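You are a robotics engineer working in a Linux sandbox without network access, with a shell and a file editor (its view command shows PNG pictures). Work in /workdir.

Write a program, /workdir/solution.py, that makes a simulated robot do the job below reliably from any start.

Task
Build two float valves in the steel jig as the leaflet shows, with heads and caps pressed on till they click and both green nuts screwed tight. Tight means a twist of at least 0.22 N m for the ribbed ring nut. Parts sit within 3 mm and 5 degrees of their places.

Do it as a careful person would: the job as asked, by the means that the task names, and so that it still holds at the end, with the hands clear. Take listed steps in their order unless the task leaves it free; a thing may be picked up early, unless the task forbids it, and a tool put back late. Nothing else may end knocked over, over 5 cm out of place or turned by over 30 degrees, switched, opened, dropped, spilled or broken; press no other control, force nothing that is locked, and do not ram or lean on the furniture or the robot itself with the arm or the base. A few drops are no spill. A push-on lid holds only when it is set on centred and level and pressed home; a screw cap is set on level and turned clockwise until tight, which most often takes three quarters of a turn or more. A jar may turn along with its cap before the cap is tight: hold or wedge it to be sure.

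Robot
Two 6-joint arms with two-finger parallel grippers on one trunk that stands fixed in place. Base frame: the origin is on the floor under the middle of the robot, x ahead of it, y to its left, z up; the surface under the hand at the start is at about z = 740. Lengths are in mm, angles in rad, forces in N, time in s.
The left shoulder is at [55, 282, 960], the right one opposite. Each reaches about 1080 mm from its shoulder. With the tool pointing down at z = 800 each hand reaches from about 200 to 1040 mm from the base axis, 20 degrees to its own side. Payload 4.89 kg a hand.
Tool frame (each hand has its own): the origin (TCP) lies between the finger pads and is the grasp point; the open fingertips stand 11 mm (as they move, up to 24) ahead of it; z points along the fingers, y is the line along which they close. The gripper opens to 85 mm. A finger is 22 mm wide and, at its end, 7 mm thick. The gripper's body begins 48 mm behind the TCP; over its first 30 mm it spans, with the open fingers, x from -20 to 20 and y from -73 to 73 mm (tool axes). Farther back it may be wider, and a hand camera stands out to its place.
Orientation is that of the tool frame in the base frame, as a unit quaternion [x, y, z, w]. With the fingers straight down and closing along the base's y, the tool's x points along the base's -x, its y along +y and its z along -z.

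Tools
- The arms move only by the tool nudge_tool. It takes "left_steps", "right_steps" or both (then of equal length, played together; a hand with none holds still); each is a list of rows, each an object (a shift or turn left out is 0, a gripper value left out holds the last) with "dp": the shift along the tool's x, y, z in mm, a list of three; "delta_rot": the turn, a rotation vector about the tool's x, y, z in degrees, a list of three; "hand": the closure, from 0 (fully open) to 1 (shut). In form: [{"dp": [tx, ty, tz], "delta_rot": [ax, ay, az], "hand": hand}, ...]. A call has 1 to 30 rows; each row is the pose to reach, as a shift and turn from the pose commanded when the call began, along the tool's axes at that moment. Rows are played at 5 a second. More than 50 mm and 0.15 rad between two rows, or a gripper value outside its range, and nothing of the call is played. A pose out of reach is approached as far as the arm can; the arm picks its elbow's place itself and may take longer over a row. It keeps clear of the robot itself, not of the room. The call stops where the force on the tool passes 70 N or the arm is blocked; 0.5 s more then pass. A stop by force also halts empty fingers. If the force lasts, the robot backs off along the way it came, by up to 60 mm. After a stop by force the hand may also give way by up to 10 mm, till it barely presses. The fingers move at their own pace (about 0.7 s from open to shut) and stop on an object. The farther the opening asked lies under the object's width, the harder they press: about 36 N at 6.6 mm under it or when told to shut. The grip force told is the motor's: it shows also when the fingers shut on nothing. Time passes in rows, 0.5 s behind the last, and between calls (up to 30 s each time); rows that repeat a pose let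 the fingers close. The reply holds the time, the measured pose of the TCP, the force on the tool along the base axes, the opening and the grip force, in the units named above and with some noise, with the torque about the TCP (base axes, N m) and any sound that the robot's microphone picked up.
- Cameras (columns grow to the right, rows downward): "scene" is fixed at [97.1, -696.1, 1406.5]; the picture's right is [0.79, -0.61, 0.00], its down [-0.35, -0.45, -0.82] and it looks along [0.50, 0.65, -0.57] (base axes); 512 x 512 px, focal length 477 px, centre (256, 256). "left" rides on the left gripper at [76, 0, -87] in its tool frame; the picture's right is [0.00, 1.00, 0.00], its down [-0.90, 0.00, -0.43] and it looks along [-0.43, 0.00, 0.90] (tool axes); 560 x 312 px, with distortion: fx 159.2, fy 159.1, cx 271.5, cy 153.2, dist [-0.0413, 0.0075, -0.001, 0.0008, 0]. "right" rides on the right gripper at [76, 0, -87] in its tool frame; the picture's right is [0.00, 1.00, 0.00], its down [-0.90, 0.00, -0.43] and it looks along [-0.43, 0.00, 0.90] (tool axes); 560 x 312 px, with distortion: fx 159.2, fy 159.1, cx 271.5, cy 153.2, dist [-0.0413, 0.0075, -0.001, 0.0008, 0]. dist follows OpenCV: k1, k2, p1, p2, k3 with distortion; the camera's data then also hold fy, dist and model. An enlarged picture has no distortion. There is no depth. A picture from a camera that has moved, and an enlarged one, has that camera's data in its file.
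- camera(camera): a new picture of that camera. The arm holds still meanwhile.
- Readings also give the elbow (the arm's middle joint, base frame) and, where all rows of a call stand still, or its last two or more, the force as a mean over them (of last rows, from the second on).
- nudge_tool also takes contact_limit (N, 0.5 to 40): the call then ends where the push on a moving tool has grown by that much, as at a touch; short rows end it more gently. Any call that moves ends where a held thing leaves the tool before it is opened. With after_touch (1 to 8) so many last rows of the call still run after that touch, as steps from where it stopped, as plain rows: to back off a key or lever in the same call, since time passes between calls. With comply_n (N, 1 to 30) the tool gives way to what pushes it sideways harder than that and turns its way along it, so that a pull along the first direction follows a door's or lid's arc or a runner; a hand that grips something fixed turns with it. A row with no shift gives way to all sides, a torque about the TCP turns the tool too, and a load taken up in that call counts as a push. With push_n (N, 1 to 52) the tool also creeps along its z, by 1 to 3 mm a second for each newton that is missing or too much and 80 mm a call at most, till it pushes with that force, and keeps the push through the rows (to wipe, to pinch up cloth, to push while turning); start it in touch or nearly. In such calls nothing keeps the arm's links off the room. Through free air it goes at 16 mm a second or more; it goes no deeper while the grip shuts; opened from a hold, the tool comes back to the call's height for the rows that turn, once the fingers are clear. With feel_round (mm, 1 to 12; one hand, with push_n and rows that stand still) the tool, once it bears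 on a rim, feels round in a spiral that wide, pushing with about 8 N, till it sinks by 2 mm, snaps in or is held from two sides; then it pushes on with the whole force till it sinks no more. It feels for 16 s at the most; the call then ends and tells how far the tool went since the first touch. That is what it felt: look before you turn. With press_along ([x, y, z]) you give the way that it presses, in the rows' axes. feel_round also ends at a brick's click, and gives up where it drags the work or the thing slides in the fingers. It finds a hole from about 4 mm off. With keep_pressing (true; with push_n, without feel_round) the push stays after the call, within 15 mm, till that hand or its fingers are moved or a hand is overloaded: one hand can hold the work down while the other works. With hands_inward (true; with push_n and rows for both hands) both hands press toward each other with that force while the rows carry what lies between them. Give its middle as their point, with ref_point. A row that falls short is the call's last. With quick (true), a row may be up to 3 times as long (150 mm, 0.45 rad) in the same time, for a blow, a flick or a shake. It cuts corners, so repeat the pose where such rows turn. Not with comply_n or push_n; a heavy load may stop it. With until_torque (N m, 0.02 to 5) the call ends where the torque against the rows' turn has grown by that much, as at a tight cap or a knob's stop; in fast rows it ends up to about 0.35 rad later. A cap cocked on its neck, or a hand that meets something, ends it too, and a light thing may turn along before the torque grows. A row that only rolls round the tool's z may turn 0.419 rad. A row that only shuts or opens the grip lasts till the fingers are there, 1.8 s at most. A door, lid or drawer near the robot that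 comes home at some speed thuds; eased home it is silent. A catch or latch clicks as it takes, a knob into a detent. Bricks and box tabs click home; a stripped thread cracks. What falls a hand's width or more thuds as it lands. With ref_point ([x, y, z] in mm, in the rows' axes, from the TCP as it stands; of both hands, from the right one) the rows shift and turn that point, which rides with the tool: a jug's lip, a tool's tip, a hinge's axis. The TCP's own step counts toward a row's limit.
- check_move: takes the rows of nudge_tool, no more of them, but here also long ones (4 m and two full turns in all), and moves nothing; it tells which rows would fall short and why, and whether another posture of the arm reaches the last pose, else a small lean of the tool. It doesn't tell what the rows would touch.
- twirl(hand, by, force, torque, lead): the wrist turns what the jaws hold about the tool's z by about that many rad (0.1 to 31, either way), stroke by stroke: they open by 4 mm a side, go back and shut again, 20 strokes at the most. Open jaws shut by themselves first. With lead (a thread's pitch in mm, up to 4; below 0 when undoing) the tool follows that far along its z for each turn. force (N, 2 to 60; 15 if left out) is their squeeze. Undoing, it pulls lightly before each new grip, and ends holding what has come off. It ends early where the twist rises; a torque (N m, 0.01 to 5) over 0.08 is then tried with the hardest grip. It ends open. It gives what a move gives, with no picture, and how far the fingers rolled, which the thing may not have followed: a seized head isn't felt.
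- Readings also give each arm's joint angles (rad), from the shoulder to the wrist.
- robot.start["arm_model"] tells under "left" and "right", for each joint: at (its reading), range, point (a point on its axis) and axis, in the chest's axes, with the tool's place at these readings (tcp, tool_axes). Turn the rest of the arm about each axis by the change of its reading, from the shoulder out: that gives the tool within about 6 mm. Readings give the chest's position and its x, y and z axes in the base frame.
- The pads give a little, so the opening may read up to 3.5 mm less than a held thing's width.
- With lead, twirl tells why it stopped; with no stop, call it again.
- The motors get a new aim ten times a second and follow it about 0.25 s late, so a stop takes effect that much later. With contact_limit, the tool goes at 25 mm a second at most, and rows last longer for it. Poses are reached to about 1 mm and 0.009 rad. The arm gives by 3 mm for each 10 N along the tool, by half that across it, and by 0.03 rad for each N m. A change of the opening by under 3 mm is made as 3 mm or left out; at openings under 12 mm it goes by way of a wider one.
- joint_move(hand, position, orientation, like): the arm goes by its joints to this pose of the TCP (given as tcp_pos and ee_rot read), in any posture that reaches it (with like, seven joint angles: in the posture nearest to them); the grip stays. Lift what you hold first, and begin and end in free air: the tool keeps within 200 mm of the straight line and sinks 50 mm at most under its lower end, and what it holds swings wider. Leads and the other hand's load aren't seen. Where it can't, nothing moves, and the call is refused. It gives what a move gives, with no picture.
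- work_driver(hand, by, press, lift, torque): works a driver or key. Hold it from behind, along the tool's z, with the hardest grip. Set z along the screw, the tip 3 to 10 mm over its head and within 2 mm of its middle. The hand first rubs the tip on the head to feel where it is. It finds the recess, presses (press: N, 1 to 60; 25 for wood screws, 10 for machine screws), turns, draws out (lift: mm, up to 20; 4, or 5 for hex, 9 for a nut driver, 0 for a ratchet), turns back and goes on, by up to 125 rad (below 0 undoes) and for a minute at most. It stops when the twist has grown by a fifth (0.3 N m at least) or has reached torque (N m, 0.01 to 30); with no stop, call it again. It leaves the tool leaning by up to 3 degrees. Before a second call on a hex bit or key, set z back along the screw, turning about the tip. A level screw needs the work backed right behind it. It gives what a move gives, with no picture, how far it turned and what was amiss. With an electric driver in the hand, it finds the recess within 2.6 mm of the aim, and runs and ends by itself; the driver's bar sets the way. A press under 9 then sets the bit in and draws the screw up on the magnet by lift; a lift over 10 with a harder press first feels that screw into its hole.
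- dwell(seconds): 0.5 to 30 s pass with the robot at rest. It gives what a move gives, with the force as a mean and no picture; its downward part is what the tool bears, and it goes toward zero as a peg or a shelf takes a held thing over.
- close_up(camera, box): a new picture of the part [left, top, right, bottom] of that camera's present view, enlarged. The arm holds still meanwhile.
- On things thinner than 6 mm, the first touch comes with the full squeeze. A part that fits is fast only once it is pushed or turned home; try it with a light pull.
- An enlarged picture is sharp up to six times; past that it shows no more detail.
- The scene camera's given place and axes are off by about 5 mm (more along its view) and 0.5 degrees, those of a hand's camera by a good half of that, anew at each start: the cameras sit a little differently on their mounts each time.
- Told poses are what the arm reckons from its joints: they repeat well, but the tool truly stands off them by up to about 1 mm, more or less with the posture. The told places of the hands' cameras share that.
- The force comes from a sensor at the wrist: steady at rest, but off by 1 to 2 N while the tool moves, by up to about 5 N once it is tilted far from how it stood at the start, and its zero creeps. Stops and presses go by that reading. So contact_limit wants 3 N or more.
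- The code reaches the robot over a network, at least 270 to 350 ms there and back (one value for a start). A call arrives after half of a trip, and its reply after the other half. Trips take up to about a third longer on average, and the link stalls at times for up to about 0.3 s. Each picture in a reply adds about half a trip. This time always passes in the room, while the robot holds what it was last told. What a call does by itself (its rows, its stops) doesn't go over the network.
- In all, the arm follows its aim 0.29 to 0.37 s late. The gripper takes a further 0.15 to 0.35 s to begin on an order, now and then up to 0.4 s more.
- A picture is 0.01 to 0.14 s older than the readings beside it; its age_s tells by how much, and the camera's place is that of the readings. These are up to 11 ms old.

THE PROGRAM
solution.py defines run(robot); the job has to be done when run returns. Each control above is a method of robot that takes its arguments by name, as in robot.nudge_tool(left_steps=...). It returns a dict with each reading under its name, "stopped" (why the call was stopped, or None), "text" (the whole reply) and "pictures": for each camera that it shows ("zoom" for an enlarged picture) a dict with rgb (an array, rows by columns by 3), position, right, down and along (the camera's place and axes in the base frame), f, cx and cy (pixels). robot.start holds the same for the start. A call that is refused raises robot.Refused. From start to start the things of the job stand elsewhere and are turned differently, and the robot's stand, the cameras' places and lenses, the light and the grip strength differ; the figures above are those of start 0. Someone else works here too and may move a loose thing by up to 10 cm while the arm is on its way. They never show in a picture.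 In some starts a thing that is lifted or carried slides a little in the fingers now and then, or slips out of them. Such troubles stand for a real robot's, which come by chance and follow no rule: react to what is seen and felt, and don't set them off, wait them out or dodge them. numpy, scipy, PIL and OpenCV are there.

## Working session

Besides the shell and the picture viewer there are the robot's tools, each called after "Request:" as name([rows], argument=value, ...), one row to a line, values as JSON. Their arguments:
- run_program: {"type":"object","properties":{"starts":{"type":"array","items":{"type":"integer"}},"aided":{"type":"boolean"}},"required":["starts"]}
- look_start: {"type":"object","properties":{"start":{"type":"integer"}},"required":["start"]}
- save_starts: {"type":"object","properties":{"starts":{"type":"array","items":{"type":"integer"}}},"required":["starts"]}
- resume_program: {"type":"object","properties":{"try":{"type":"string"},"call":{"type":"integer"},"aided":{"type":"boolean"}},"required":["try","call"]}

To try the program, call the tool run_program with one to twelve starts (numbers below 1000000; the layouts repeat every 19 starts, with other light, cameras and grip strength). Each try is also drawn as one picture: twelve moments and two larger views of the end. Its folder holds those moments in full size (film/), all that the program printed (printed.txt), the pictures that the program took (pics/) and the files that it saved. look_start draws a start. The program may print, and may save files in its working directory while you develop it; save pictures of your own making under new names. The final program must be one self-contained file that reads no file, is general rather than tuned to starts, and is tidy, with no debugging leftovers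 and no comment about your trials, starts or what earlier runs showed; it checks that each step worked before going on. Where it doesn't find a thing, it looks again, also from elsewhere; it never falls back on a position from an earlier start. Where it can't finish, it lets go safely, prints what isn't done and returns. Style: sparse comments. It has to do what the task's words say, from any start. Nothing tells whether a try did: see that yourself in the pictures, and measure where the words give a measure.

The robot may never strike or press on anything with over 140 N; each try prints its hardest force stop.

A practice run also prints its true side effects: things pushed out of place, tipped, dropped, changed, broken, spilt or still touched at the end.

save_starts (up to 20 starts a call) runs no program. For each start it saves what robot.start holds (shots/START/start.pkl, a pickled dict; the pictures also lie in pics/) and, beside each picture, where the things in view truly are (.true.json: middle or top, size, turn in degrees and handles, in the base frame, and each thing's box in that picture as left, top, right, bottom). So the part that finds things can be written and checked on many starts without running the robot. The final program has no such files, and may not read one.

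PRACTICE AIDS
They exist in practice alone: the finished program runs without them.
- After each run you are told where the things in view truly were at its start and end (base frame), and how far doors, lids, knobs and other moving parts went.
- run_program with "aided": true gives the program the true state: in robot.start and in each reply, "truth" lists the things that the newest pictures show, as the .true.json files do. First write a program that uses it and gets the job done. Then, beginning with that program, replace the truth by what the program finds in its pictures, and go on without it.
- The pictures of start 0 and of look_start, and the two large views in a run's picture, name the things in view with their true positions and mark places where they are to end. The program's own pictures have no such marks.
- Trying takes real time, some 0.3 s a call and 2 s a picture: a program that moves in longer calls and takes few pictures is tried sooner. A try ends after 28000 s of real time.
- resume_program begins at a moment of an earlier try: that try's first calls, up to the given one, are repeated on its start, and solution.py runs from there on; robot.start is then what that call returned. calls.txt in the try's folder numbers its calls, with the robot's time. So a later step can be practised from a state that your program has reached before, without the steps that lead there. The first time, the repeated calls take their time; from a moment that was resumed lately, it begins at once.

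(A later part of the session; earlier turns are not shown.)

```bash
cd /workdir && cat src/25_fit.py src/30_find.py
```

```text
class Thing:
    def __init__(self, shape, pose):
        self.shape, self.pose = shape, pose
        self.support = self.expected = self.latest = 0

    @property
    def middle(self):
        return self.pose @ self.shape.middle

    @property
    def top(self):
        return self.pose @ (Z * self.shape.height)

    @property
    def cloud(self):
        return self.pose @ self.shape.cloud

    @property
    def tilt(self):
        return angle(self.pose.axis, Z)

    def distance(self, points):
        return self.shape.distance(self.pose.inv() @ points)

    def neighbours(self, things):
        return [other for other in things if other is not self and other.distance(self.middle) < self.shape.size + 50]

    def nearest(self, points, rays, begin, step):
        """How near to the body, or how deep into it, each ray from a point comes."""
        along = dot(self.middle - points, rays)
        half = np.sqrt(np.maximum(self.shape.size ** 2 + along ** 2 - norm(self.middle - points, axis=1) ** 2, 0))
        first = np.maximum(along - half, begin)
        meets = along + half > first
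        gaps = np.full(len(points), np.inf)
        if meets.any():
            back = self.pose.inv()
            steps = first[meets, None] + np.arange(0, (along + half - first)[meets].max(), step)
            local = (back @ points[meets])[:, None] + (rays[meets] @ back.R.T)[:, None] * steps[..., None]
            gaps[meets] = self.shape.distance(local.astype(np.float32)).min(1)
        return gaps


class Edges:
    """The edges of a thing that a view should show."""

    def __init__(self, thing, view, others):
        self.thing, self.view = thing, view
        eye = view.camera.p
        rows = thing.shape.edges(thing.pose.inv() @ eye)
        rows = rows[view.shows(thing.pose @ rows[:, :3], 5)]
        fingers = Thing(gripper(round(view.opening), False), view.tool)
        for body, depth, step in [(thing, -0.35, 1), (fingers, 0.8, 4)] + [(other, 0.3, 2) for other in others]:
            points = thing.pose @ rows[:, :3]
            rows = rows[body.nearest(points, unit(eye - points), 0.5, step) > depth]
        self.points, self.tangents, outward, self.play = rows[:, :3], rows[:, 3:6], rows[:, 6:9], rows[:, 9]
        points = thing.pose @ self.points
        across = unit(np.cross(points - eye, self.tangents @ thing.pose.R.T))
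        side = np.sign(dot(across, outward @ thing.pose.R.T))
        across *= np.where(side < 0, -1, 1)[:, None]
        beside = points + across
        self.outline = (side != 0) & (thing.nearest(beside, unit(beside - eye), -2 * thing.shape.size, 1.5) > 0)
        self.across = across @ thing.pose.R

    def __len__(self):
        return len(self.points)

    def contrast(self, shifts):
        """How plainly the edges show, for each shift of the thing."""
        view, pose = self.view, self.thing.pose
        points = pose @ self.points + shifts[:, None]
        inner, outer = (view.project(points + k * self.across @ pose.R.T) for k in (-0.9, 0.9))
        step = norm(sample(view.tones, inner) - sample(view.tones, outer), axis=-1)
        share = view.share(self.thing.shape.colour)
        drop = np.maximum(sample(share, inner) - sample(share, outer), 0)
        return (step / (step + 0.1) + drop * self.outline).sum(1)

    def match(self, reach):
        """Looks for each edge up to `reach` mm beside its place."""
        view, pose = self.view, self.thing.pose
        points = pose @ self.points
        pixels = view.project(points)
        along = unit(view.project(pose @ (self.points + 0.1 * self.tangents)) - pixels)
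        normals = along[:, ::-1] * [1, -1]
        scale = dot(view.project(pose @ (self.points + self.across)) - pixels, normals)
        self.normals, self.scale = normals * np.sign(scale)[:, None], np.maximum(np.abs(scale), 0.2)
        self.width = np.maximum(reach * self.scale, 1.8)
        offsets = np.arange(-np.ceil(self.width.max()) - 3, np.ceil(self.width.max()) + 4)
        lines = pixels[:, None] + self.normals[:, None] * offsets[:, None]
        tones = sum(sample(view.tones, lines + k * along[:, None]) for k in (-1.5, 0, 1.5)) / 3
        steps = norm(tones[:, 2:] - tones[:, :-2], axis=-1)
        before, step, after = steps[:, :-2], steps[:, 1:-1], steps[:, 2:]
        share = sample(view.share(self.thing.shape.colour), lines)
        inside = np.maximum(share[:, :-4], share[:, 1:-3])
        drop = np.clip(inside - share[:, 4:], 0, 1)
        fitting = np.where(self.outline[:, None], 0.15 + 0.25 * inside + 0.6 * drop, 1)
        offsets = offsets[2:-2] + np.clip((after - before) / (2 * np.maximum(2 * step - before - after, 1e-6)), -1, 1)
        plain = ramp(step, 0.012, 0.05) * (step >= before) * (step > after)
        merit = plain * fitting * step / (step + 0.08) * np.exp(-(offsets / self.width[:, None]) ** 2)
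        best = np.arange(len(points)), merit.argmax(1)
        self.goals = pixels + self.normals * offsets[best][:, None]
        self.trust = plain[best] * np.sqrt(fitting[best]) * (np.abs(offsets[best]) < 1.3 * self.width)

    def misses(self):
        return dot(self.goals - self.view.project(self.thing.pose @ self.points), self.normals)

    def equations(self):
        """Weighted misses, and how they change with the thing's pose and with the camera's."""
        camera, points = self.view.camera, self.thing.pose @ self.points
        local = camera.inv() @ points
        pull = np.c_[self.normals, -dot(self.normals, local[:, :2]) / local[:, 2]] * self.view.f / local[:, 2:]
        world = pull @ camera.R.T
        misses = self.misses()
        weights = self.trust / np.hypot(0.35, self.play * self.scale) / (1 + (2.2 * misses / self.width) ** 2)
        weights *= 0.4 / np.sqrt(1 + len(self) / 200)
        slopes = np.c_[world, np.cross(points - self.thing.middle, world), -pull, -np.cross(local, pull)]
        return slopes * weights[:, None], misses * weights

    def support(self):
        near = np.exp(-(self.misses() / np.hypot(1.1, 2 * self.play * self.scale)) ** 2) * self.trust
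        weights = np.where(self.outline, 1, 0.5)
        return near @ weights, weights.sum()


def slide(thing, views, shifts, others=()):
    """Moves a thing by that one of the shifts which suits the views best."""
    seen = [edges for edges in (Edges(thing, view, others) for view in views) if len(edges)]
    if seen:
        thing.pose = thing.pose.shifted(shifts[sum(edges.contrast(shifts) for edges in seen).argmax()])
    return thing


def grid(*spans):
    return np.stack(np.meshgrid(*spans), -1).reshape(-1, len(spans)).astype(float)


def level_shifts(reach):
    span = np.arange(-reach, reach + 0.1, 1.2)
    return grid(span, span, [0])


def fit(thing, views, others=(), reach=5, freedom=(10, 10, 10, 20, 20, 20), frame=np.eye(3), remount=None):
    """Moves a thing till its edges lie on those in the views. `freedom` tells in mm and degrees
    how far it may be off along the axes of `frame`; `remount` also adjusts that hand's camera."""
    firmness = 1 / np.r_[freedom[:3], np.radians(freedom[3:]), [3] * 3, np.radians([0.4] * 3)]
    axes = np.eye(12)
    axes[:3, :3] = axes[3:6, 3:6] = frame.T
    count = 12 if remount else 6
    prior = (firmness[:, None] * axes)[:count, :count]
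    moved, seen = np.zeros(count), []
    reaches = [reach] + [r for r in (9, 6, 4, 2.5, 1.5) if r <= reach] + [0.9, 0.9]
    for stage, reach in enumerate(reaches):
        if stage % 2 == 0:
            seen = [edges for edges in (Edges(thing, view, others) for view in views) if len(edges) > 8]
        if not seen:
            thing.support = thing.latest = 0
            return thing
        for edges in seen:
            edges.match(reach)
        for _ in range(3):
            slopes, misses = (np.concatenate(part) for part in zip(*(edges.equations() for edges in seen)))
            slopes = slopes[:, :count]
            step = np.linalg.solve(slopes.T @ slopes + prior.T @ prior, slopes.T @ misses - prior.T @ prior @ moved)
            moved += step
            thing.pose = thing.pose.turned(spin(step[3:6]), thing.middle).shifted(step[:3])
            if remount:
                remount.mount = remount.mount @ Pose(step[6:9], spin(step[9:]))
    found, expected = np.transpose([edges.support() for edges in seen])
    thing.expected = expected.sum()
    thing.support, thing.latest = found.sum() / (thing.expected + 5), found[-1] / (expected[-1] + 5)
    return thing


def find_jig(view):
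    """The pose of the point between the sockets' tops, if the view shows the steel plate."""
    step, origin = 3, view.camera.p * [1, 1, 0] + [-150, -390, PLATE_TOP]
    steel = view.flatten(view.share("pale"), origin, step, (200, 260))
    cells = grid(*[np.arange(-48, 49) * step] * 2).reshape(97, 97, 2)
    best, pose = 0.7, None
    for yaw in range(-87, 90, 3):
        beyond = (np.abs(cells @ turn(Z, yaw)[:2, :2]) - PLATE.halves[0, :2]).max(-1)
        inside, outside = beyond < 0, (beyond > 0) & (beyond < 15)
        kernel = inside / inside.sum() - outside / outside.sum()
        _, score, _, (i, j) = cv2.minMaxLoc(cv2.filter2D(steel, -1, kernel, borderType=cv2.BORDER_CONSTANT))
        if score > best:
            best, pose = score, Pose(origin + [i * step, j * step, 0], turn(Z, yaw))
    if pose is None:
        return None
    plate = fit(Thing(PLATE, pose @ Pose(-PLATE.middle * X)), [view], reach=6, freedom=(10, 10, 0.01, 0.01, 0.01, 5))
    return Pose([*plate.middle[:2], JIG_TOP], plate.pose.R)


def calibrate(hand, views, jig):
    """Finds how the camera sits on the hand, and where the sockets are, from views at several turns."""
    places = np.array([slide(Thing(SOCKETS, jig), [view], level_shifts(14)).pose.p[:2] for view in views])
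    slopes = np.array([np.c_[np.eye(2), -view.tool.R[:2, :2]] for view in views])
    weights = np.ones(len(views))
    for _ in range(8):
        x = np.linalg.lstsq(np.vstack(slopes * weights[:, None, None]), (places * weights[:, None]).ravel())[0]
        weights = 1 / np.hypot(2, norm(slopes @ x - places, axis=1))
    hand.mount = hand.mount.shifted([*x[2:], 0])
    sockets = Thing(SOCKETS, Pose([*x[:2], JIG_TOP], jig.R))
    for reach in (4, 1.5):
        fit(sockets, views, reach=reach, freedom=(10, 10, 10, 0.01, 0.01, 2), remount=hand)
    return sockets


class Hull:
    """For each cell of a box, which share of the views sees a colour there."""
    STEP = 3

    def __init__(self, views, images, low, high):
        self.low = np.array(low, float)
        nx, ny, nz = ((high - self.low) / self.STEP).astype(int) + 1
        sums = np.zeros((nz, ny, nx, 2), np.float32)
        for view, image in zip(views, images):
            for k in range(nz):
                origin = self.low + Z * k * self.STEP
                corners = (view.footprint(origin[2]) - origin[:2]) / self.STEP
                (i, j), (m, n) = (np.clip(end, 0, (nx, ny)).astype(int) for end in (corners.min(0), corners.max(0) + 1))
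                if m > i and n > j:
                    sums[k, j:n, i:m] += view.flatten(image, origin + [i * self.STEP, j * self.STEP, 0], self.STEP, (m - i, n - j))
        self.values, self.known = sums[..., 0] / np.maximum(sums[..., 1], 1e-3), ramp(sums[..., 1], 0, 2)
        self.votes = (2 * self.values ** 2 - 1) * self.known

    def vote(self, points, weights):
        """The mean vote of the known cells at these points, from -1 to 1."""
        cells = 0
        for k, count in zip((2, 1, 0), self.votes.shape):
            cell = (points[..., k] - np.float32(self.low[k] - self.STEP / 2)) / np.float32(self.STEP)
            cells = cells * count + np.clip(cell, 0, count - 1, out=cell).astype(np.int32)
        return dot(self.votes.take(cells), weights) / dot(0.85 * self.known.take(cells) + 0.15, weights)

    def places(self, mask):
        return self.low + np.argwhere(mask)[:, ::-1] * self.STEP


def find_leaflet(views, low, high):
    """The leaflet, as the widest pale thing that stands on the bench."""
    hull = Hull(views, [evidence(view, "pale", []) for view in views], [*low[:2], MAT + 12], np.r_[high[:2], MAT + 12])
    pale = (hull.values[0] > 0.6).astype(np.uint8)
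    pale = cv2.morphologyEx(cv2.morphologyEx(pale, cv2.MORPH_CLOSE, np.ones((3, 3))), cv2.MORPH_OPEN, np.ones((13, 1)))
    _, labels, stats, _ = cv2.connectedComponentsWithStats(pale)
    best = None
    for label in np.flatnonzero(np.abs(stats[:, cv2.CC_STAT_HEIGHT] * Hull.STEP - 420) < 110):
        rows = np.flatnonzero((labels == label).any(1))
        xs, ys = hull.low[0] + (labels == label)[rows].argmax(1) * Hull.STEP, hull.low[1] + rows * Hull.STEP
        half = len(rows) // 2
        slope = np.median((xs[-half:] - xs[:half]) / (ys[-half:] - ys[:half]))
        R = turn(Z, -np.degrees(np.arctan(slope))) @ turn(Y, -60)
        for y in (ys.mean(), ys[0] + 210, ys[-1] - 210):
            leaflet = Thing(LEAFLET, Pose([np.median(xs - slope * (ys - y)) - 4, y, MAT], R))
            fit(leaflet, views, reach=14, freedom=(20, 20, 1, 0.3, 1, 5))
            if leaflet.support > (best.support if best else 0.25):
                best = leaflet
    return best


def find_holders(views, low, high, parts):
    """The beige cups and pegs on the mats."""
    images, holders = [evidence(view, "beige", []) for view in views], []
    for z in (MAT + 36, MAT + 7):
        hull = Hull(views, images, [*low[:2], z], np.r_[high[:2], z])
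        solid = cv2.dilate((hull.values * hull.known > 0.45)[0].astype(np.uint8), np.ones((3, 3)))
        _, _, stats, centres = cv2.connectedComponentsWithStats(solid)
        for centre in centres[np.abs(stats[:, cv2.CC_STAT_AREA] - 220) < 200] * Hull.STEP + hull.low[:2]:
            things = [Thing(shape, Pose([*centre, MAT])) for shape in HOLDERS]
            seen, others = views_of_thing(things[0], views), things[0].neighbours(parts)
            for thing in things:
                slide(thing, seen, level_shifts(12), others)
                fit(thing, seen, others, reach=2.5, freedom=(5, 5, 0.5, 0.01, 0.01, 0.01))
            best = max(things, key=lambda thing: (thing.support - 0.3) * np.sqrt(thing.expected))
            if best.support > 0.45 and not any(overlap(best, other) for other in holders):
                holders.append(best)
    return holders


def spread(points, count):
    """Indices of so many points that lie far from each other."""
    chosen, gaps = [0], np.inf
    while len(chosen) < min(count, len(points)):
        gaps = np.minimum(gaps, norm(points - points[chosen[-1]], axis=1))
        chosen.append(gaps.argmax())
    return chosen


@lru_cache(maxsize=None)
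def probes(shape):
    """Points just inside a shape and round it, from its middle, and the way out at the latter."""
    low, high = shape.cloud.min(0) - 7, shape.cloud.max(0) + 7
    points = grid(*(np.arange(a, b, 1.3) for a, b in zip(low, high)))
    gaps = shape.distance(points)
    inside, outside = points[(gaps < -0.6) & (gaps > -3)], points[np.abs(gaps - 6) < 0.6]
    normals = unit(np.stack([shape.distance(outside + d) - shape.distance(outside - d) for d in np.eye(3)], -1))
    outward = dot(normals[:, :2], unit(outside[:, :2])) > -0.1
    outside, normals = outside[outward], normals[outward]
    chosen = spread(outside, 70)
    return inside[spread(inside, 60)] - shape.middle, outside[chosen] - shape.middle, normals[chosen]


def guesses(shape, hull, seeds, rng):
    """Resting poses that fill the hull and leave its surroundings empty, grouped by place, best first."""
    inside, outside, normals = (x.astype(np.float32) for x in probes(shape))
    tilts = np.radians([0] * 6 + [180] * 2 + [20, 45, 60, 120, 160] * 4 + [90] * 16)
    angles = rng.uniform(-np.pi, np.pi, (len(seeds), len(tilts), 3))
    angles[..., 1] = tilts
    R = Rotation.from_euler("ZYZ", angles.reshape(-1, 3)).as_matrix().reshape(len(seeds), -1, 3, 3)
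    along = rng.uniform(-0.45, 0.45, R.shape[:2] + (1,)) * shape.height * R[..., 2]
    places = (seeds[:, None] + along) * [1, 1, 0] + MAT * Z
    for scale in (1, 1, 0.8, 0.6, 0.6, 0.4, 0.3, 0.2, 0.15):
        noise = rng.normal(0, scale, (10, *R.shape[:2], 7))
        noise *= rng.random(noise.shape[:3] + (1,)) < [0.8, 0.8, 0.8, 0.6, 0.5, 0.5, 0.5]
        noise[0] = 0
        twist = noise[..., 4:] * [8 / shape.size, 8 / shape.size, 0.7]
        twist[..., :2] *= (R[..., 2:, 2] < 0.99999) | (scale < 0.35)
        R = R @ Rotation.from_rotvec(twist.reshape(-1, 3)).as_matrix().reshape(twist.shape + (3,))
        places = places + noise[..., :3] * [6, 6, 2] + R[..., 2] * [1, 1, 0] * noise[..., 3:4] * shape.height / 8
        places[..., 2] = np.clip(places[..., 2], hull.low[2], hull.low[2] + 18)
        back = R.swapaxes(-1, -2).astype(np.float32)
        body = inside @ back
        middles = (places - Z * (body[..., 2:].min(-2) - 1.5)).astype(np.float32)
        filled = hull.vote(body + middles[..., None, :], np.ones(len(inside)))
        scores = (filled - hull.vote(outside @ back + middles[..., None, :], 1 - (back[..., 2] @ normals.T) ** 2)) / 2
        tops = scores.max(0)
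        rows = np.argsort(-tops.max(1))[:max(25, int(0.8 * len(tops))), None]
        columns = np.argsort(-tops, 1)[rows[:, 0], :max(8, int(0.75 * tops.shape[1]))]
        R, places, middles, scores = (x[scores.argmax(0)[rows, columns], rows, columns] for x in (R, places, middles, scores))
    spots = []
    for index in zip(*np.unravel_index(np.argsort(-scores, None)[:(scores > 0.15).sum()], scores.shape)):
        thing = Thing(shape, Pose(middles[index] - R[index] @ shape.middle, R[index]))
        thing.filling = scores[index]
        spot = next((spot for spot in spots if norm(spot[0].middle - thing.middle) < 12 + 0.5 * shape.size), None)
        if spot is None:
            spots.append([thing])
        elif len(spot) < 3 and not any(alike(thing, other) for other in spot):
            spot.append(thing)
    return spots


def alike(a, b):
    turned = a.shape is HEAD and angle(a.pose.R[:, 0], b.pose.R[:, 0]) > 45
    return not turned and 90 - abs(90 - angle(a.pose.axis, b.pose.axis)) < np.degrees(12 / a.shape.size)


def flipped(thing, views):
    other = Thing(thing.shape, thing.pose.turned(turn(thing.pose.R[:, 0], 180), thing.middle))
    return slide(other, views, np.outer(np.arange(-11, 11.1), other.pose.axis))


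def stood_up(thing, views):
    bottom = np.r_[thing.middle[:2], thing.cloud[:, 2].min() + 2]
    other = Thing(thing.shape, Pose(bottom, turn(Z, heading(thing.pose.R[:, 0]))))
    return slide(other, views, grid(*[np.arange(-4.5, 4.6, 1.5)] * 2, np.arange(-8, 8.1, 2)))


def spout_turned(head, views):
    """The head turned about its axis till its spout covers what is pale in all views."""
    rolls = np.arange(0, 360, 6)
    spout = np.vstack([line(a, b, 3) + Y * side for a, b in zip(HEAD.PATH[1:], HEAD.PATH[2:]) for side in (-3.5, 0, 3.5)])
    points = np.array([head.pose @ (spout @ turn(Z, roll).T) for roll in rolls])
    pale = np.mean([sample(view.share("pale"), view.project(points)) for view in views], axis=0)
    scores = (pale ** 2 * (points[..., 2] > TABLE)).mean(1)
    roll = rolls[(scores + np.roll(scores, 1) + np.roll(scores, -1)).argmax()]
    return Thing(HEAD, Pose(head.pose.p, head.pose.R @ turn(Z, roll)))


def leaning(tube, leaflet):
    """The poses in which a tube rests its top on the leaflet, from about the same foot."""
    foot = np.r_[tube.pose.p[:2], MAT + 4]
    gap = (leaflet.pose.inv() @ foot)[2] - 10
    if not 5 < gap < TUBE.height - 5 or leaflet.distance(foot) > gap + 15:
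        return []
    R = turn(Y, 90 + np.degrees(np.arcsin(gap / TUBE.height)))
    return [Thing(TUBE, Pose(foot, leaflet.pose.R @ turn(Z, aside) @ R)) for aside in range(-60, 61, 10)]


def best_fit(things, views, others=(), reach=5):
    """The best of some guesses at a thing's pose, either way up; things mostly stand upright."""
    def fitted(thing):
        return fit(thing, views, others, reach, freedom=(10, 10, 5, 20, 20, 30))

    def merit(thing):
        sunk = max(TABLE - 2 - thing.cloud[:, 2].min(), 0)
        return (thing.support - 0.25 + 0.05 * (thing.tilt < 28) - 0.05 * sunk) * np.sqrt(thing.expected)
    best = max(map(fitted, things), key=merit)
    if best.support > 0.3:
        things = [best, fitted(flipped(best, views))]
        if best.shape is HEAD:
            things += [fitted(spout_turned(thing, views)) for thing in things]
        best = max(things, key=merit)
    return best


def views_of_thing(thing, views, count=5):
    """The views that show most of a thing, from directions that differ."""
    seen = np.array([view.shows(thing.cloud[::23], 5).mean() for view in views])
    good = [view for view, part in zip(views, seen) if part > 0.6 * seen.max()]
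    good.sort(key=lambda view: norm(view.camera.p - thing.middle))
    good = good[:count + 2]
    return [good[i] for i in spread(np.array([view.camera.p for view in good]), count)] if good else []


def overlap(a, b):
    near = norm(a.middle - b.middle) < a.shape.size + b.shape.size
    return near and max((a.distance(b.cloud) < 0.3).mean(), (b.distance(a.cloud) < 0.3).mean()) > 0.1


def evidence(view, colour, fixed):
    """Where a view shows a loose thing of that colour, and where it could tell."""
    known = 1 - view.covered([thing for thing in fixed if thing.shape.colour == colour])
    share = view.share(colour)
    if colour == "black":
        share = cv2.dilate(cv2.morphologyEx(share, cv2.MORPH_CLOSE, np.ones((13, 13))), np.ones((3, 3)))
    return np.dstack([share * known, known])


def candidates(shape, count, hull, views, fixed, rng):
    """Fitted poses of a shape at its likeliest places in a hull, each with a rating."""
    layers = (hull.values * hull.known)[2:22 if shape is TUBE else 10]
    plan = (layers.max(0) > (0.65 if shape.colour == "pale" else 0.45)).astype(np.float32)
    near, wide = (cv2.blur(plan, (n, n)) for n in (3, int(shape.radius * 1.3) | 1))
    points = hull.places(((near > 0.6) & (wide < 0.9))[None])
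    seeds = points[np.unique(points // max(shape.radius, 15), axis=0, return_index=True)[1]]
    for spot in guesses(shape, hull, seeds, rng)[:count] if len(seeds) else ():
        first, filling, seen = spot[0], spot[0].filling, views_of_thing(spot[0], views)
        spot += leaning(first, fixed[0]) if shape is TUBE else [stood_up(first, seen)]
        thing = best_fit(spot, seen, reach=9 if shape is TUBE else 5)
        yield thing.support + 0.4 * filling, thing


def find_parts(wanted, views, low, high, fixed):
    """Looks in a box for the wanted shapes; `fixed` things, the leaflet first, are no such parts."""
    rng, found, wanted = np.random.default_rng(len(views)), [], list(wanted)
    for _ in range(2):
        rated = []
        for colour in sorted({shape.colour for shape in wanted}):
            shapes = [shape for shape in PARTS if shape in wanted and shape.colour == colour]
            top = low[2] + 30 + 2 * max(shape.size for shape in shapes)
            hull = Hull(views, [evidence(view, colour, fixed + found) for view in views], low, np.r_[high[:2], top])
            for shape in shapes:
                rated += candidates(shape, 3 + wanted.count(shape), hull, views, fixed, rng)
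        for rating, thing in sorted(rated, key=lambda pair: -pair[0]):
            if rating > 0.73 and thing.shape in wanted and not any(overlap(thing, other) for other in found + fixed):
                found.append(thing)
                wanted.remove(thing.shape)
        note('rated', [(t.shape.name, t.middle.round(), round(t.tilt), round(r, 2)) for r, t in rated if r > 0.6])
    return found
```

```bash
cd /workdir && cat src/40_hand.py src/50_plan.py
```

```text
def roll_between(start, goal):
    return heading((swing(start.axis, goal.axis) @ start.R).T @ goal.R[:, 0])


def between(start, goal, roll, step, step_angle):
    lean = rotvec(swing(start.axis, goal.axis))
    total = np.hypot(np.degrees(norm(lean)), roll)
    n = int(np.ceil(max(norm(goal.p - start.p) / step, total / step_angle, 1e-6)))
    return [Pose(start.p + (goal.p - start.p) * t, spin(lean * t) @ start.R @ turn(Z, roll * t))
            for t in np.arange(1, n + 1) / n]


class Chain:
    """The arm's kinematics, from the model that the robot tells."""
    JOINTS = [0, 1, 3, 4, 5, 6]
    RADIUS = 62

    def __init__(self, start, side):
        model = start["arm_model"][side]
        chest = Pose(start["chest position"], np.array(start["chest axes"]).T)
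        self.at = np.array(model["at"])[self.JOINTS]
        self.range = np.array(model["range"])[self.JOINTS]
        self.points = chest @ np.array(model["point"])[self.JOINTS]
        self.axes = unit(np.array(model["axis"])[self.JOINTS] @ chest.R.T)
        self.tool = chest @ Pose(model["tcp"], np.array(model["tool_axes"]).T)

    def forward(self, q):
        link, points, axes = Pose([0, 0, 0]), [], []
        for point, axis, change in zip(self.points, self.axes, q - self.at):
            points.append(link @ point)
            axes.append(link.R @ axis)
            R = spin(axis * change)
            link = link @ Pose(point - R @ point, R)
        return link @ self.tool, np.array(points), np.array(axes)

    def balls(self, q):
        """Centres of balls that cover the forearm and the wrist."""
        tool, points, _ = self.forward(q)
        corners = [*points[2:5], tool.back(242).p, tool.back(190).p]
        return np.vstack([corners[1:4], *(line(a, b, 50) for a, b in zip(corners, corners[1:]))])

    def solve(self, goal, q):
        for _ in range(25):
            tool, points, axes = self.forward(q)
            miss = np.r_[goal.p - tool.p, 200 * cv2.Rodrigues(goal.R @ tool.R.T)[0].ravel()]
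            if norm(miss) < 1:
                return q
            J = np.vstack([np.cross(axes, tool.p - points).T, 200 * axes.T])
            step = np.linalg.solve(J.T @ J + 50 * np.eye(6), J.T @ miss)
            q = q + step * min(1, 0.4 / np.abs(step).max())
        return None

    def allows(self, q):
        inside = (q > self.range[:, 0] + 0.06).all() and (q < self.range[:, 1] - 0.06).all()
        return inside and abs(np.sin(q[4])) > 0.2 and q[2] > 0.25

    def follow(self, start, goal, q):
        """Joint angles at the goal and the roll (degrees) that gets there within the limits."""
        roll = roll_between(start, goal)
        for pose in between(start, goal, roll, 120, 25)[:-1] + [goal]:
            q = self.solve(pose, q)
            if q is None or not self.allows(np.r_[q[:5], 0]):
                return None
        for extra in (0, 2 * np.pi, -2 * np.pi):
            end = q + np.r_[np.zeros(5), extra * np.sign(self.axes[5] @ self.tool.axis)]
            if self.allows(end):
                return end, roll + np.degrees(extra)
        return None

    def posture(self, goal):
        """Joint angles for a pose, or None if it is out of reach."""
        way = self.follow(self.tool, goal, self.at)
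        return way and way[0]


class Hand:
    def __init__(self, robot, side):
        self.robot, self.side = robot, side
        self.sign = 1 if side == "left" else -1
        self.chain = Chain(robot.start, side)
        self.lens = {key: robot.start["pictures"][side][key] for key in ("position", "f", "cx", "cy", "dist")}
        self.mount, self.balance = MOUNT, np.ones(3)
        self.bias = self.shift = np.zeros(3)
        self.held = self.grip = self.width = None
        self.sounds = []
        self.read(robot.start)
        self.bias = self.lens["position"] - self.pose @ MOUNT.p
        self.aim = self.pose = self.pose.shifted(self.bias)

    def align(self, by):
        """Shifts this hand's idea of the base frame."""
        self.shift, self.bias = self.shift + by, self.bias + by
        self.aim, self.pose = self.aim.shifted(by), self.pose.shifted(by)

    @property
    def load(self):
        return Thing(self.held.shape, self.pose @ self.held.pose)

    @property
    def body(self):
        return Thing(gripper(round(self.opening)), self.pose)

    def read(self, reply):
        def get(name):
            return np.array(reply[f"{self.side}_{name}"], float)
        self.pose = Pose(get("tcp_pos") + self.bias, Rotation.from_quat(get("ee_rot")).as_matrix())
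        self.q = get("joint angles")[Chain.JOINTS]
        self.opening, self.squeeze = float(get("opening")), float(get("gripper_force"))
        self.force, self.torque = get("wrist_force"), get("wrist_torque")
        self.sounds += [reply["heard"]] if reply.get("heard") else []
        note_reply(self, reply)
        return reply

    def play(self, poses, opening=None, **options):
        rows = []
        for pose in poses:
            row = self.aim.inv() @ pose
            rows.append({"dp": row.p.tolist(), "delta_rot": np.degrees(rotvec(row.R)).tolist()})
            if opening is not None:
                rows[-1]["hand"] = float(np.clip(1 - opening / 85, 0, 1))
        stopped = self.read(self.robot.nudge_tool(**{self.side + "_steps": rows}, **options))["stopped"]
        self.aim = poses[-1]
        off = self.aim.inv() @ self.pose
        if stopped or "push_n" in options or norm(off.p) > 5 or norm(rotvec(off.R)) > 0.04:
            self.aim = self.pose
        self.check_hold()
        return stopped

    def route(self, goals, step, step_angle=8):
        """The poses on the way through the goals, leg by leg."""
        legs, at, q = [], self.aim, self.q
        for goal in goals:
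            way = self.chain.follow(at, goal, q)
            if way is None:
                raise OutOfReach(f"the {self.side} arm can't reach {goal.p.round()}")
            q, roll = way
            rolls_only = norm(goal.p - at.p) < 1e-6 and angle(at.axis, goal.axis) < 1e-3
            legs.append(between(at, goal, roll, step, 2 * step_angle if rolls_only else step_angle))
            at = goal
        return legs

    def reaches(self, goal):
        return self.chain.follow(self.aim, goal, self.q) is not None

    def move(self, *goals, opening=None, step=45):
        poses = [pose for leg in self.route(goals, step) for pose in leg + leg[-1:]]
        poses += poses[-1:]
        while poses:
            n = next((i for i, pose in enumerate(poses[:30]) if norm(rotvec(self.aim.R.T @ pose.R)) > 2.7), 30)
            part, poses = poses[:n], poses[n:]
            stopped = self.play(part, opening)
            if stopped or norm(self.pose.p - part[-1].p) > 12:
                raise Trouble(f"the {self.side} arm was stopped: {stopped}")

    def settle(self, goal):
        """Goes to a pose in free air, to within the joints' stiction."""
        for _ in range(4):
            off = goal.inv() @ self.pose
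            if norm(off.p[:2]) < 0.45 and abs(off.p[2]) < 0.8 and norm(rotvec(off.R)) < 0.005:
                break
            self.aim = self.pose
            self.move(goal, step=15)
        self.aim = self.pose

    def feel(self, goal, limit, step=5):
        """Goes slowly toward a pose; tells whether a touch ended the move."""
        poses = self.route([goal], step)[0]
        return any(self.play(poses[i:i + 30], contact_limit=limit) for i in range(0, len(poses), 30))

    def jaws(self, opening):
        self.play([self.aim] * 2, opening)

    def release(self, opening):
        self.held = self.width = None
        self.jaws(opening)

    def check_hold(self):
        if self.held and (self.squeeze < 5 or self.opening < self.width - 5):
            lost, self.held, self.width = self.load, None, None
            raise Lost(f"the {lost.shape.name} slipped from the {self.side} hand", lost.middle)

    def twirl(self, by, torque):
        """Screws what the jaws hold; tells how far they rolled and whether the torque was reached."""
        reply = self.read(self.robot.twirl(hand=self.side, by=by, force=25, torque=torque, lead=np.sign(by) * 2.0))
        self.aim = self.pose
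        return abs(reply["fingers rolled"]), "torque asked" in (reply["stopped"] or "")

    def snap(self, box):
        picture = self.robot.close_up(camera=self.side, box=[int(v) for v in box])["pictures"]["zoom"]
        return View(picture, self)

    def look(self, point, size):
        """An enlarged picture that shows about `size` mm round a point."""
        lens = self.lens
        x, y, depth = (self.pose @ self.mount).inv() @ point
        depth = max(depth, 30)
        r2 = min((x * x + y * y) / depth ** 2, 3)
        f = lens["f"] * (1 + lens["dist"][0] * r2 + lens["dist"][1] * r2 ** 2) / depth
        half = np.clip(size / 2 * f * np.sqrt(1 + r2), 26, 150)
        u = np.clip(lens["cx"] + f * x, half, 560 - half)
        v = np.clip(lens["cy"] + f * y, half, 312 - half)
        return self.snap([u - half, v - half, u + half, v + half])


# The width that the pads meet, the place on the part's axis, and how far the fingertips reach past it.
HOLDS = {
    TUBE: {"top": [(22, 170, 28)], "side": [(22, h, 9) for h in (100, 118, 82, 66)], "bottom": [(20.8, 0, 25)]},
    COLLAR: {"top": [(33.8, 24, 16)], "side": [(33.8, 12, 10)]},
    GUARD: {"top": [(57, 36, 18)], "side": [(57, 18, 12)], "bottom": [(57, 0, 18)]},
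    FLOAT: {"top": [(48.6, 50, 16)], "side": [(48.6, 15, 12)], "bottom": [(48.6, 0, 16)]},
    FILTER: {"top": [(12.4, 44, 9)], "side": [(13.2, h, 5.5) for h in (17, 9, 1)], "bottom": [(13.2, 0, 16)]},
    HEAD: {"top": [(40, 52, 13)], "side": [(40, 50, 10), (42, 30, 10)], "bottom": [(29.8, 0, 12)]},
    DIAPHRAGM: {"top": [(11.5, 13.7, 8)], "side": [(31.8, 2, 8)], "bottom": [(31.8, 0, 5)]},
    INSERT: {"top": [(22, 27, 16)], "side": [(37, 0, 10)], "bottom": [(37, 0, 10)]},
    NUT: {"top": [(49.4, 16, 13)], "side": [(49.4, 8, 12)], "bottom": [(49.4, 0, 12)]},
    CAP: {"top": [(28.8, 16, 12)], "side": [(28.8, 8, 9)], "bottom": [(28.8, 0, 12)]},
}
# The tool's lean from the part's axis, its roll, and what that costs.
STANCES = {
    "top": [(0, 0, 0)],
    "side": [(lean, roll, cost + roll / 3) for lean, cost in ((90, 100), (75, 103), (60, 120), (105, 120), (120, 145))
             for roll in (0, 180)],
    "bottom": [(180, 0, 220)],
}
Grip = namedtuple("Grip", "kind width depth pose cost opening")
CRUISE = JIG_TOP + 15


@lru_cache(maxsize=None)
def grips(shape):
    """All ways to hold a shape, each with the tool's pose in the shape's frame."""
    found = []
    for kind, holds in HOLDS[shape].items():
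        for (rank, (width, height, full)), (lean, roll, cost) in product(enumerate(holds), STANCES[kind]):
            for depth, around in product((full, 0.68 * full), range(0, 360, 10 if kind == "side" else 6)):
                R = turn(Z, around) @ turn(Y, -lean) @ DOWN @ turn(Z, roll)
                pose = Pose(Z * height, R).back(tip_ahead(width) - depth)
                if shape is not HEAD or gripper(round(width + 4)).distance(pose.inv() @ shape.cloud[::3]).min() > 0:
                    own = cost + 6 * rank + 18 * (depth < full)
                    found += [Grip(kind, width, depth, pose, own + more, width + slack) for slack, more in ((13, 0), (7, 12))]
    return found


def yaw_of(R):
    return heading(-(swing(R[:, 2], -Z) @ R)[:, 0])


def lowest(pose, opening, held=None):
    points = gripper(round(opening)).cloud
    points = np.vstack([points, held.cloud]) if held else points
    return (points @ pose.R[2]).min() + pose.p[2]


class Room:
    """What a hand has to keep clear of: things, and balls that cover the other arm."""
    FAR = 30

    def __init__(self, hand, things, balls):
        self.hand, self.balls = hand, balls
        self.tree = cKDTree(np.vstack([thing.cloud for thing in things]), balanced_tree=False, compact_nodes=False)

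    def gap(self, pose, opening, held=None):
        """How near the gripper, and what it holds, come to anything."""
        body, back = gripper(round(opening)), pose.inv()
        near = back @ self.tree.data[self.tree.query_ball_point(pose @ [10, 0, -75], 115 + self.FAR)]
        gap = min(body.distance(near).min(initial=self.FAR), body.distance(back @ self.balls).min() - Chain.RADIUS)
        if held:
            gap = min(gap, self.tree.query(pose @ held.cloud[::7], distance_upper_bound=self.FAR)[0].min())
        return gap

    def arm_gap(self, q):
        balls = self.hand.chain.balls(q)
        gaps = (self.tree.query(balls, distance_upper_bound=Chain.RADIUS + self.FAR)[0].min(), balls[:, 2].min() - MAT,
                norm(balls[:, None] - self.balls, axis=-1).min() - Chain.RADIUS)
        return min(gaps) - Chain.RADIUS

    def passable(self, goals, opening):
        """Whether the way through the goals is free; it may be narrow only over its ends."""
        hand, q = self.hand, self.hand.q
        try:
            poses = [pose for leg in hand.route(goals, 20) for pose in leg]
        except OutOfReach:
            return False
        ends = [(end.p[:2], min(self.gap(end, opening, hand.held) - 1.5, 6)) for end in (hand.aim, goals[-1])]
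        for pose in poses:
            margin = min(18, *(gap + 0.25 * norm(pose.p[:2] - place) for place, gap in ends))
            q = hand.chain.solve(pose, q)
            if q is None or self.gap(pose, opening, hand.held) < margin or self.arm_gap(q) < 5:
                return False
        return True

    def way(self, goal, opening, middle):
        """The first free way to a pose, or None."""
        for vias in detours(self.hand.aim, goal, middle, lambda pose: lowest(pose, opening, self.hand.held)):
            goals = [via for via, last in zip(vias, [self.hand.aim] + vias) if not same(via, last) and not same(via, goal)]
            if self.passable(goals + [goal], opening):
                return goals + [goal]
        return None

    def best_grip(self, thing, extra=lambda grip, pose: 0):
        """The cheapest grip on a thing that the hand can reach from above, with its whole cost."""
        floor = MAT if thing.cloud[:, 2].min() > MAT - 2.5 else TABLE
        options = []
        for grip in grips(thing.shape):
            if -thing.pose.R[2] @ grip.pose.axis > np.cos(np.radians(55)):
                pose = thing.pose @ grip.pose
                cost = grip.cost + 0.02 * angle(pose.axis, -Z) ** 2 + 0.06 * abs(yaw_of(pose.R)) + extra(grip, pose)
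                options.append((cost, grip, pose))
        best, least = None, np.inf
        for cost, grip, pose in sorted(options, key=lambda option: option[0]):
            if cost >= least:
                break
            tips = min(lowest(pose, opening) for opening in (grip.width, grip.opening))
            gap = self.gap(pose, grip.opening)
            cost += 4 * max(MAT + 1 - tips, 0) + 6 * max(9 - gap, 0)
            if tips < floor + 0.3 or gap < 1 or cost >= least:
                continue
            above = [pose.back(by) for by in (15, 30, 50, approach(thing, grip))]
            cost += 8 * max(min(gap, 9) - min(self.gap(step, grip.opening) for step in above), 0)
            postures = [self.hand.chain.posture(step) for step in (pose, above[-1].back(15))] if cost < least else [None]
            if all(q is not None and self.arm_gap(q) > 8 for q in postures):
                best, least = grip, cost
        return best, least


def approach(thing, grip):
    """How far back from a grip the fingertips are well clear of the thing."""
    return tip_ahead(grip.opening) - (grip.pose.inv() @ thing.shape.cloud)[:, 2].min() + 30 if grip.kind != "side" \
        else grip.depth + thing.shape.radius + 30


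def same(a, b):
    return norm(a.p - b.p) < 1 and norm(a.R - b.R) < 0.01


def detours(start, goal, middle, bottom):
    """Ways between two poses: straight; up, across and down; nearer to the middle; and then at random."""
    if min(bottom(start), bottom(goal)) > CRUISE or norm(goal.p - start.p) < 110:
        yield []
    base = max(end.p[2] + CRUISE - bottom(end) for end in (start, goal))
    for pull in (0, 0.3, 0.6):
        for z in np.arange(max(base, min(start.p[2], goal.p[2])), 1190, 35):
            a, b = (Pose([*end.p[:2] + pull * (middle - end.p)[:2], z if pull else max(z, end.p[2])], end.R)
                    for end in (start, goal))
            yield from ([a, b], [a, Pose(b.p, a.R), b], [a, Pose(a.p, b.R), b])
    rng = np.random.default_rng(0)
    for spread in np.linspace(30, 130, 200):
        a, b = (end.shifted(rng.normal(0, spread, 3) + Z * spread / 2) for end in (start, goal))
        c = Pose(middle + rng.normal(0, spread, 3), down(yaw_of(goal.R)))
        vias = [a, c, b] if rng.random() < 0.5 else [a, b]
        if min(via.p[2] for via in vias) > base:
            yield vias
```

```bash
cd /workdir && cat src/55_bench.py
```

```text
class Valve:
    def __init__(self, name, socket):
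        self.name, self.parts = name, {SOCKET: socket}

    @property
    def top(self):
        """The point on the valve's axis at the height of its highest part."""
        return max((part.top for part in self.parts.values()), key=lambda point: point[2])


class Bench:
    """Knows where things are, and moves the hands among them."""

    def __init__(self, robot):
        self.hands = [Hand(robot, "left"), Hand(robot, "right")]
        self.jig = self.leaflet = None
        self.fixed, self.loose, self.valves = [], [], []

    def other(self, hand):
        return self.hands[hand is self.hands[0]]

    def hand_at(self, place):
        return self.hands[int(place[1] < self.jig.p[1])]

    def things(self):
        return self.fixed + self.loose + [part for valve in self.valves for part in valve.parts.values()]

    def near(self, hand, thing):
        """What may hide a thing from a hand's camera."""
        return thing.neighbours(self.things() + [self.other(hand).body])

    def room(self, hand, but=None):
        other = self.other(hand)
        bodies = [other.body] + ([other.load] if other.held and not but else [])
        return Room(hand, [thing for thing in self.things() if thing is not but] + bodies, other.chain.balls(other.q))

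    def home(self, hand):
        return Pose(self.jig.p + [-70, hand.sign * 330, 250], DOWN)

    def travel(self, hand, goal, opening=None):
        middle = self.jig.p + [-50, hand.sign * 150, 250]
        goals = self.room(hand).way(goal, max(hand.opening, opening or 0), middle)
        if not goals:
            raise OutOfReach(f"the {hand.side} arm has no free way to {goal.p.round()}")
        note("way", hand.side, [g.p.round() for g in goals])
        hand.move(*goals, opening=opening)

    def try_travel(self, hand, goal, opening=None):
        if hand.chain.posture(goal) is None or self.room(hand).gap(goal, max(hand.opening, opening or 0), hand.held) < 8:
            return False
        try:
            self.travel(hand, goal, opening)
        except OutOfReach:
            return False
        return True

    def park(self, hand):
        if norm(hand.aim.p - self.home(hand).p) > 20:
            self.travel(hand, self.home(hand))

    def look_round(self, hand, thing, pose, shifts, count, opening=None):
        """Views of a thing from the first few places round a pose that are free."""
        views = []
        for shift in shifts:
            if len(views) < count and self.try_travel(hand, pose @ Pose(shift), opening):
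                views.append(hand.look(thing.middle, 2 * thing.shape.size + 30))
        if not views:
            raise OutOfReach(f"the {hand.side} hand can't get to look at the {thing.shape.name}")
        return views

    def learn_jig(self):
        """Finds the jig with each hand, and from it how the cameras sit."""
        for hand in self.hands[::-1]:
            other = self.other(hand)
            other.move(Pose([560, other.sign * 380, 1080], DOWN))
            for x, y in ((660, 0), (560, 0), (660, 150), (560, -150), (760, 100)):
                hand.move(Pose([x, hand.sign * (40 + y) - 35, 1060], DOWN))
                view = hand.snap([130, 20, 420, 180])
                hand.balance = view.white_balance()
                jig = find_jig(view)
                if jig and self.calibrate(hand, jig):
                    break
            else:
                raise Trouble("the jig was not found")
        self.fixed = [Thing(PLATE, self.jig @ Pose([-60, 0, PLATE_TOP - JIG_TOP]))]
        self.valves = [Valve(hand.side, Thing(SOCKET, self.jig @ pose)) for hand, (_, pose) in zip(self.hands, SOCKETS.members)]

    def calibrate(self, hand, jig):
        views = []
        for R, distance in ((DOWN, 260), (turn(X, -25 * hand.sign) @ DOWN, 200), (turn(Y, -25) @ DOWN, 175),
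                            (down(90), 150), (DOWN, 150), (down(-90), 150)):
            pose = Pose(jig.p, R).back(distance)
            if hand.reaches(pose):
                hand.move(pose)
                views += [hand.look(jig @ [0, y, 0], 80) for y in (60, -60)]
        hand.mount = MOUNT
        sockets = calibrate(hand, views, jig) if len(views) >= 6 else None
        note("calibrated", hand.side, len(views), sockets and (sockets.pose.p, sockets.support), hand.mount.p - MOUNT.p)
        if not sockets or sockets.support < 0.3:
            return False
        self.jig = self.jig or Pose([*sockets.pose.p[:2], JIG_TOP], sockets.pose.R)
        hand.align(self.jig.p - sockets.pose.p)
        return True

    def sweep(self, hand, spots):
        """Wide views from above these spots; the hand leans to see those that it can't get over."""
        views = []
        self.park(self.other(hand))
        for x, y in spots:
            for lean, z in ((0, 1010), (0, 1050), (15, 1010), (30, 990), (40, 960)):
                if self.try_travel(hand, Pose([x - 5.5 * lean, y, z], turn(Y, -lean) @ DOWN), 85):
                    views.append(hand.snap([135, 22, 409, 175]))
                    break
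        return views

    def survey(self, rows=(-60, 80, 220), columns=(110, 270, 430)):
        """Looks over the whole bench."""
        views = []
        for hand in self.hands:
            spots = [self.jig.p[:2] + [x, hand.sign * y] for i, x in enumerate(rows) for y in columns[::(-1) ** i]]
            views += self.sweep(hand, spots)
        low, high = self.jig.p[:2] + [min(rows) - 160, -max(columns) - 210], self.jig.p[:2] + [400, max(columns) + 210]
        low = np.r_[low, TABLE]
        first = self.leaflet is None
        if first:
            self.leaflet = find_leaflet(views, low, high)
            if self.leaflet is None:
                raise Trouble("the leaflet was not found")
            self.fixed.insert(0, self.leaflet)
        self.update(views, low, high)
        if first:
            self.fixed += find_holders(views, low, high, self.loose)

    def search(self, place):
        """Looks again at the bench round a place."""
        hand = self.hand_at(place)
        spots = [place[:2] + [x, y] for x, y in ((-60, -110), (-60, 110), (0, 0), (70, 110), (70, -110))]
        self.update(self.sweep(hand, spots), np.r_[place[:2] - 170, TABLE], place[:2] + 170)

    def missing(self):
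        known = self.things() + [hand.held for hand in self.hands if hand.held]
        return [shape for shape in PARTS for _ in range(2 - sum(thing.shape is shape for thing in known))]

    def update(self, views, low, high):
        """Forgets the loose parts in a box that are no longer there, and looks for all that are missing."""
        for thing in list(self.loose):
            seen = [view for view in views_of_thing(thing, views) if view.shows(thing.middle, 10)]
            if len(seen) > 1 and (low[:2] < thing.middle[:2]).all() and (thing.middle[:2] < high).all():
                fit(thing, seen, thing.neighbours(self.things()), reach=2.5, freedom=(3, 3, 1, 5, 5, 5))
                if thing.support < 0.45:
                    note("gone", thing.shape.name, thing.middle, thing.support)
                    self.loose.remove(thing)
        if self.missing() and views:
            found = find_parts(self.missing(), views, low, high, [thing for thing in self.things() if thing.shape not in HOLDERS])
            note("found", [(t.shape.name, t.middle.round(), round(t.tilt), round(t.support, 2)) for t in found])
            self.loose += found
```

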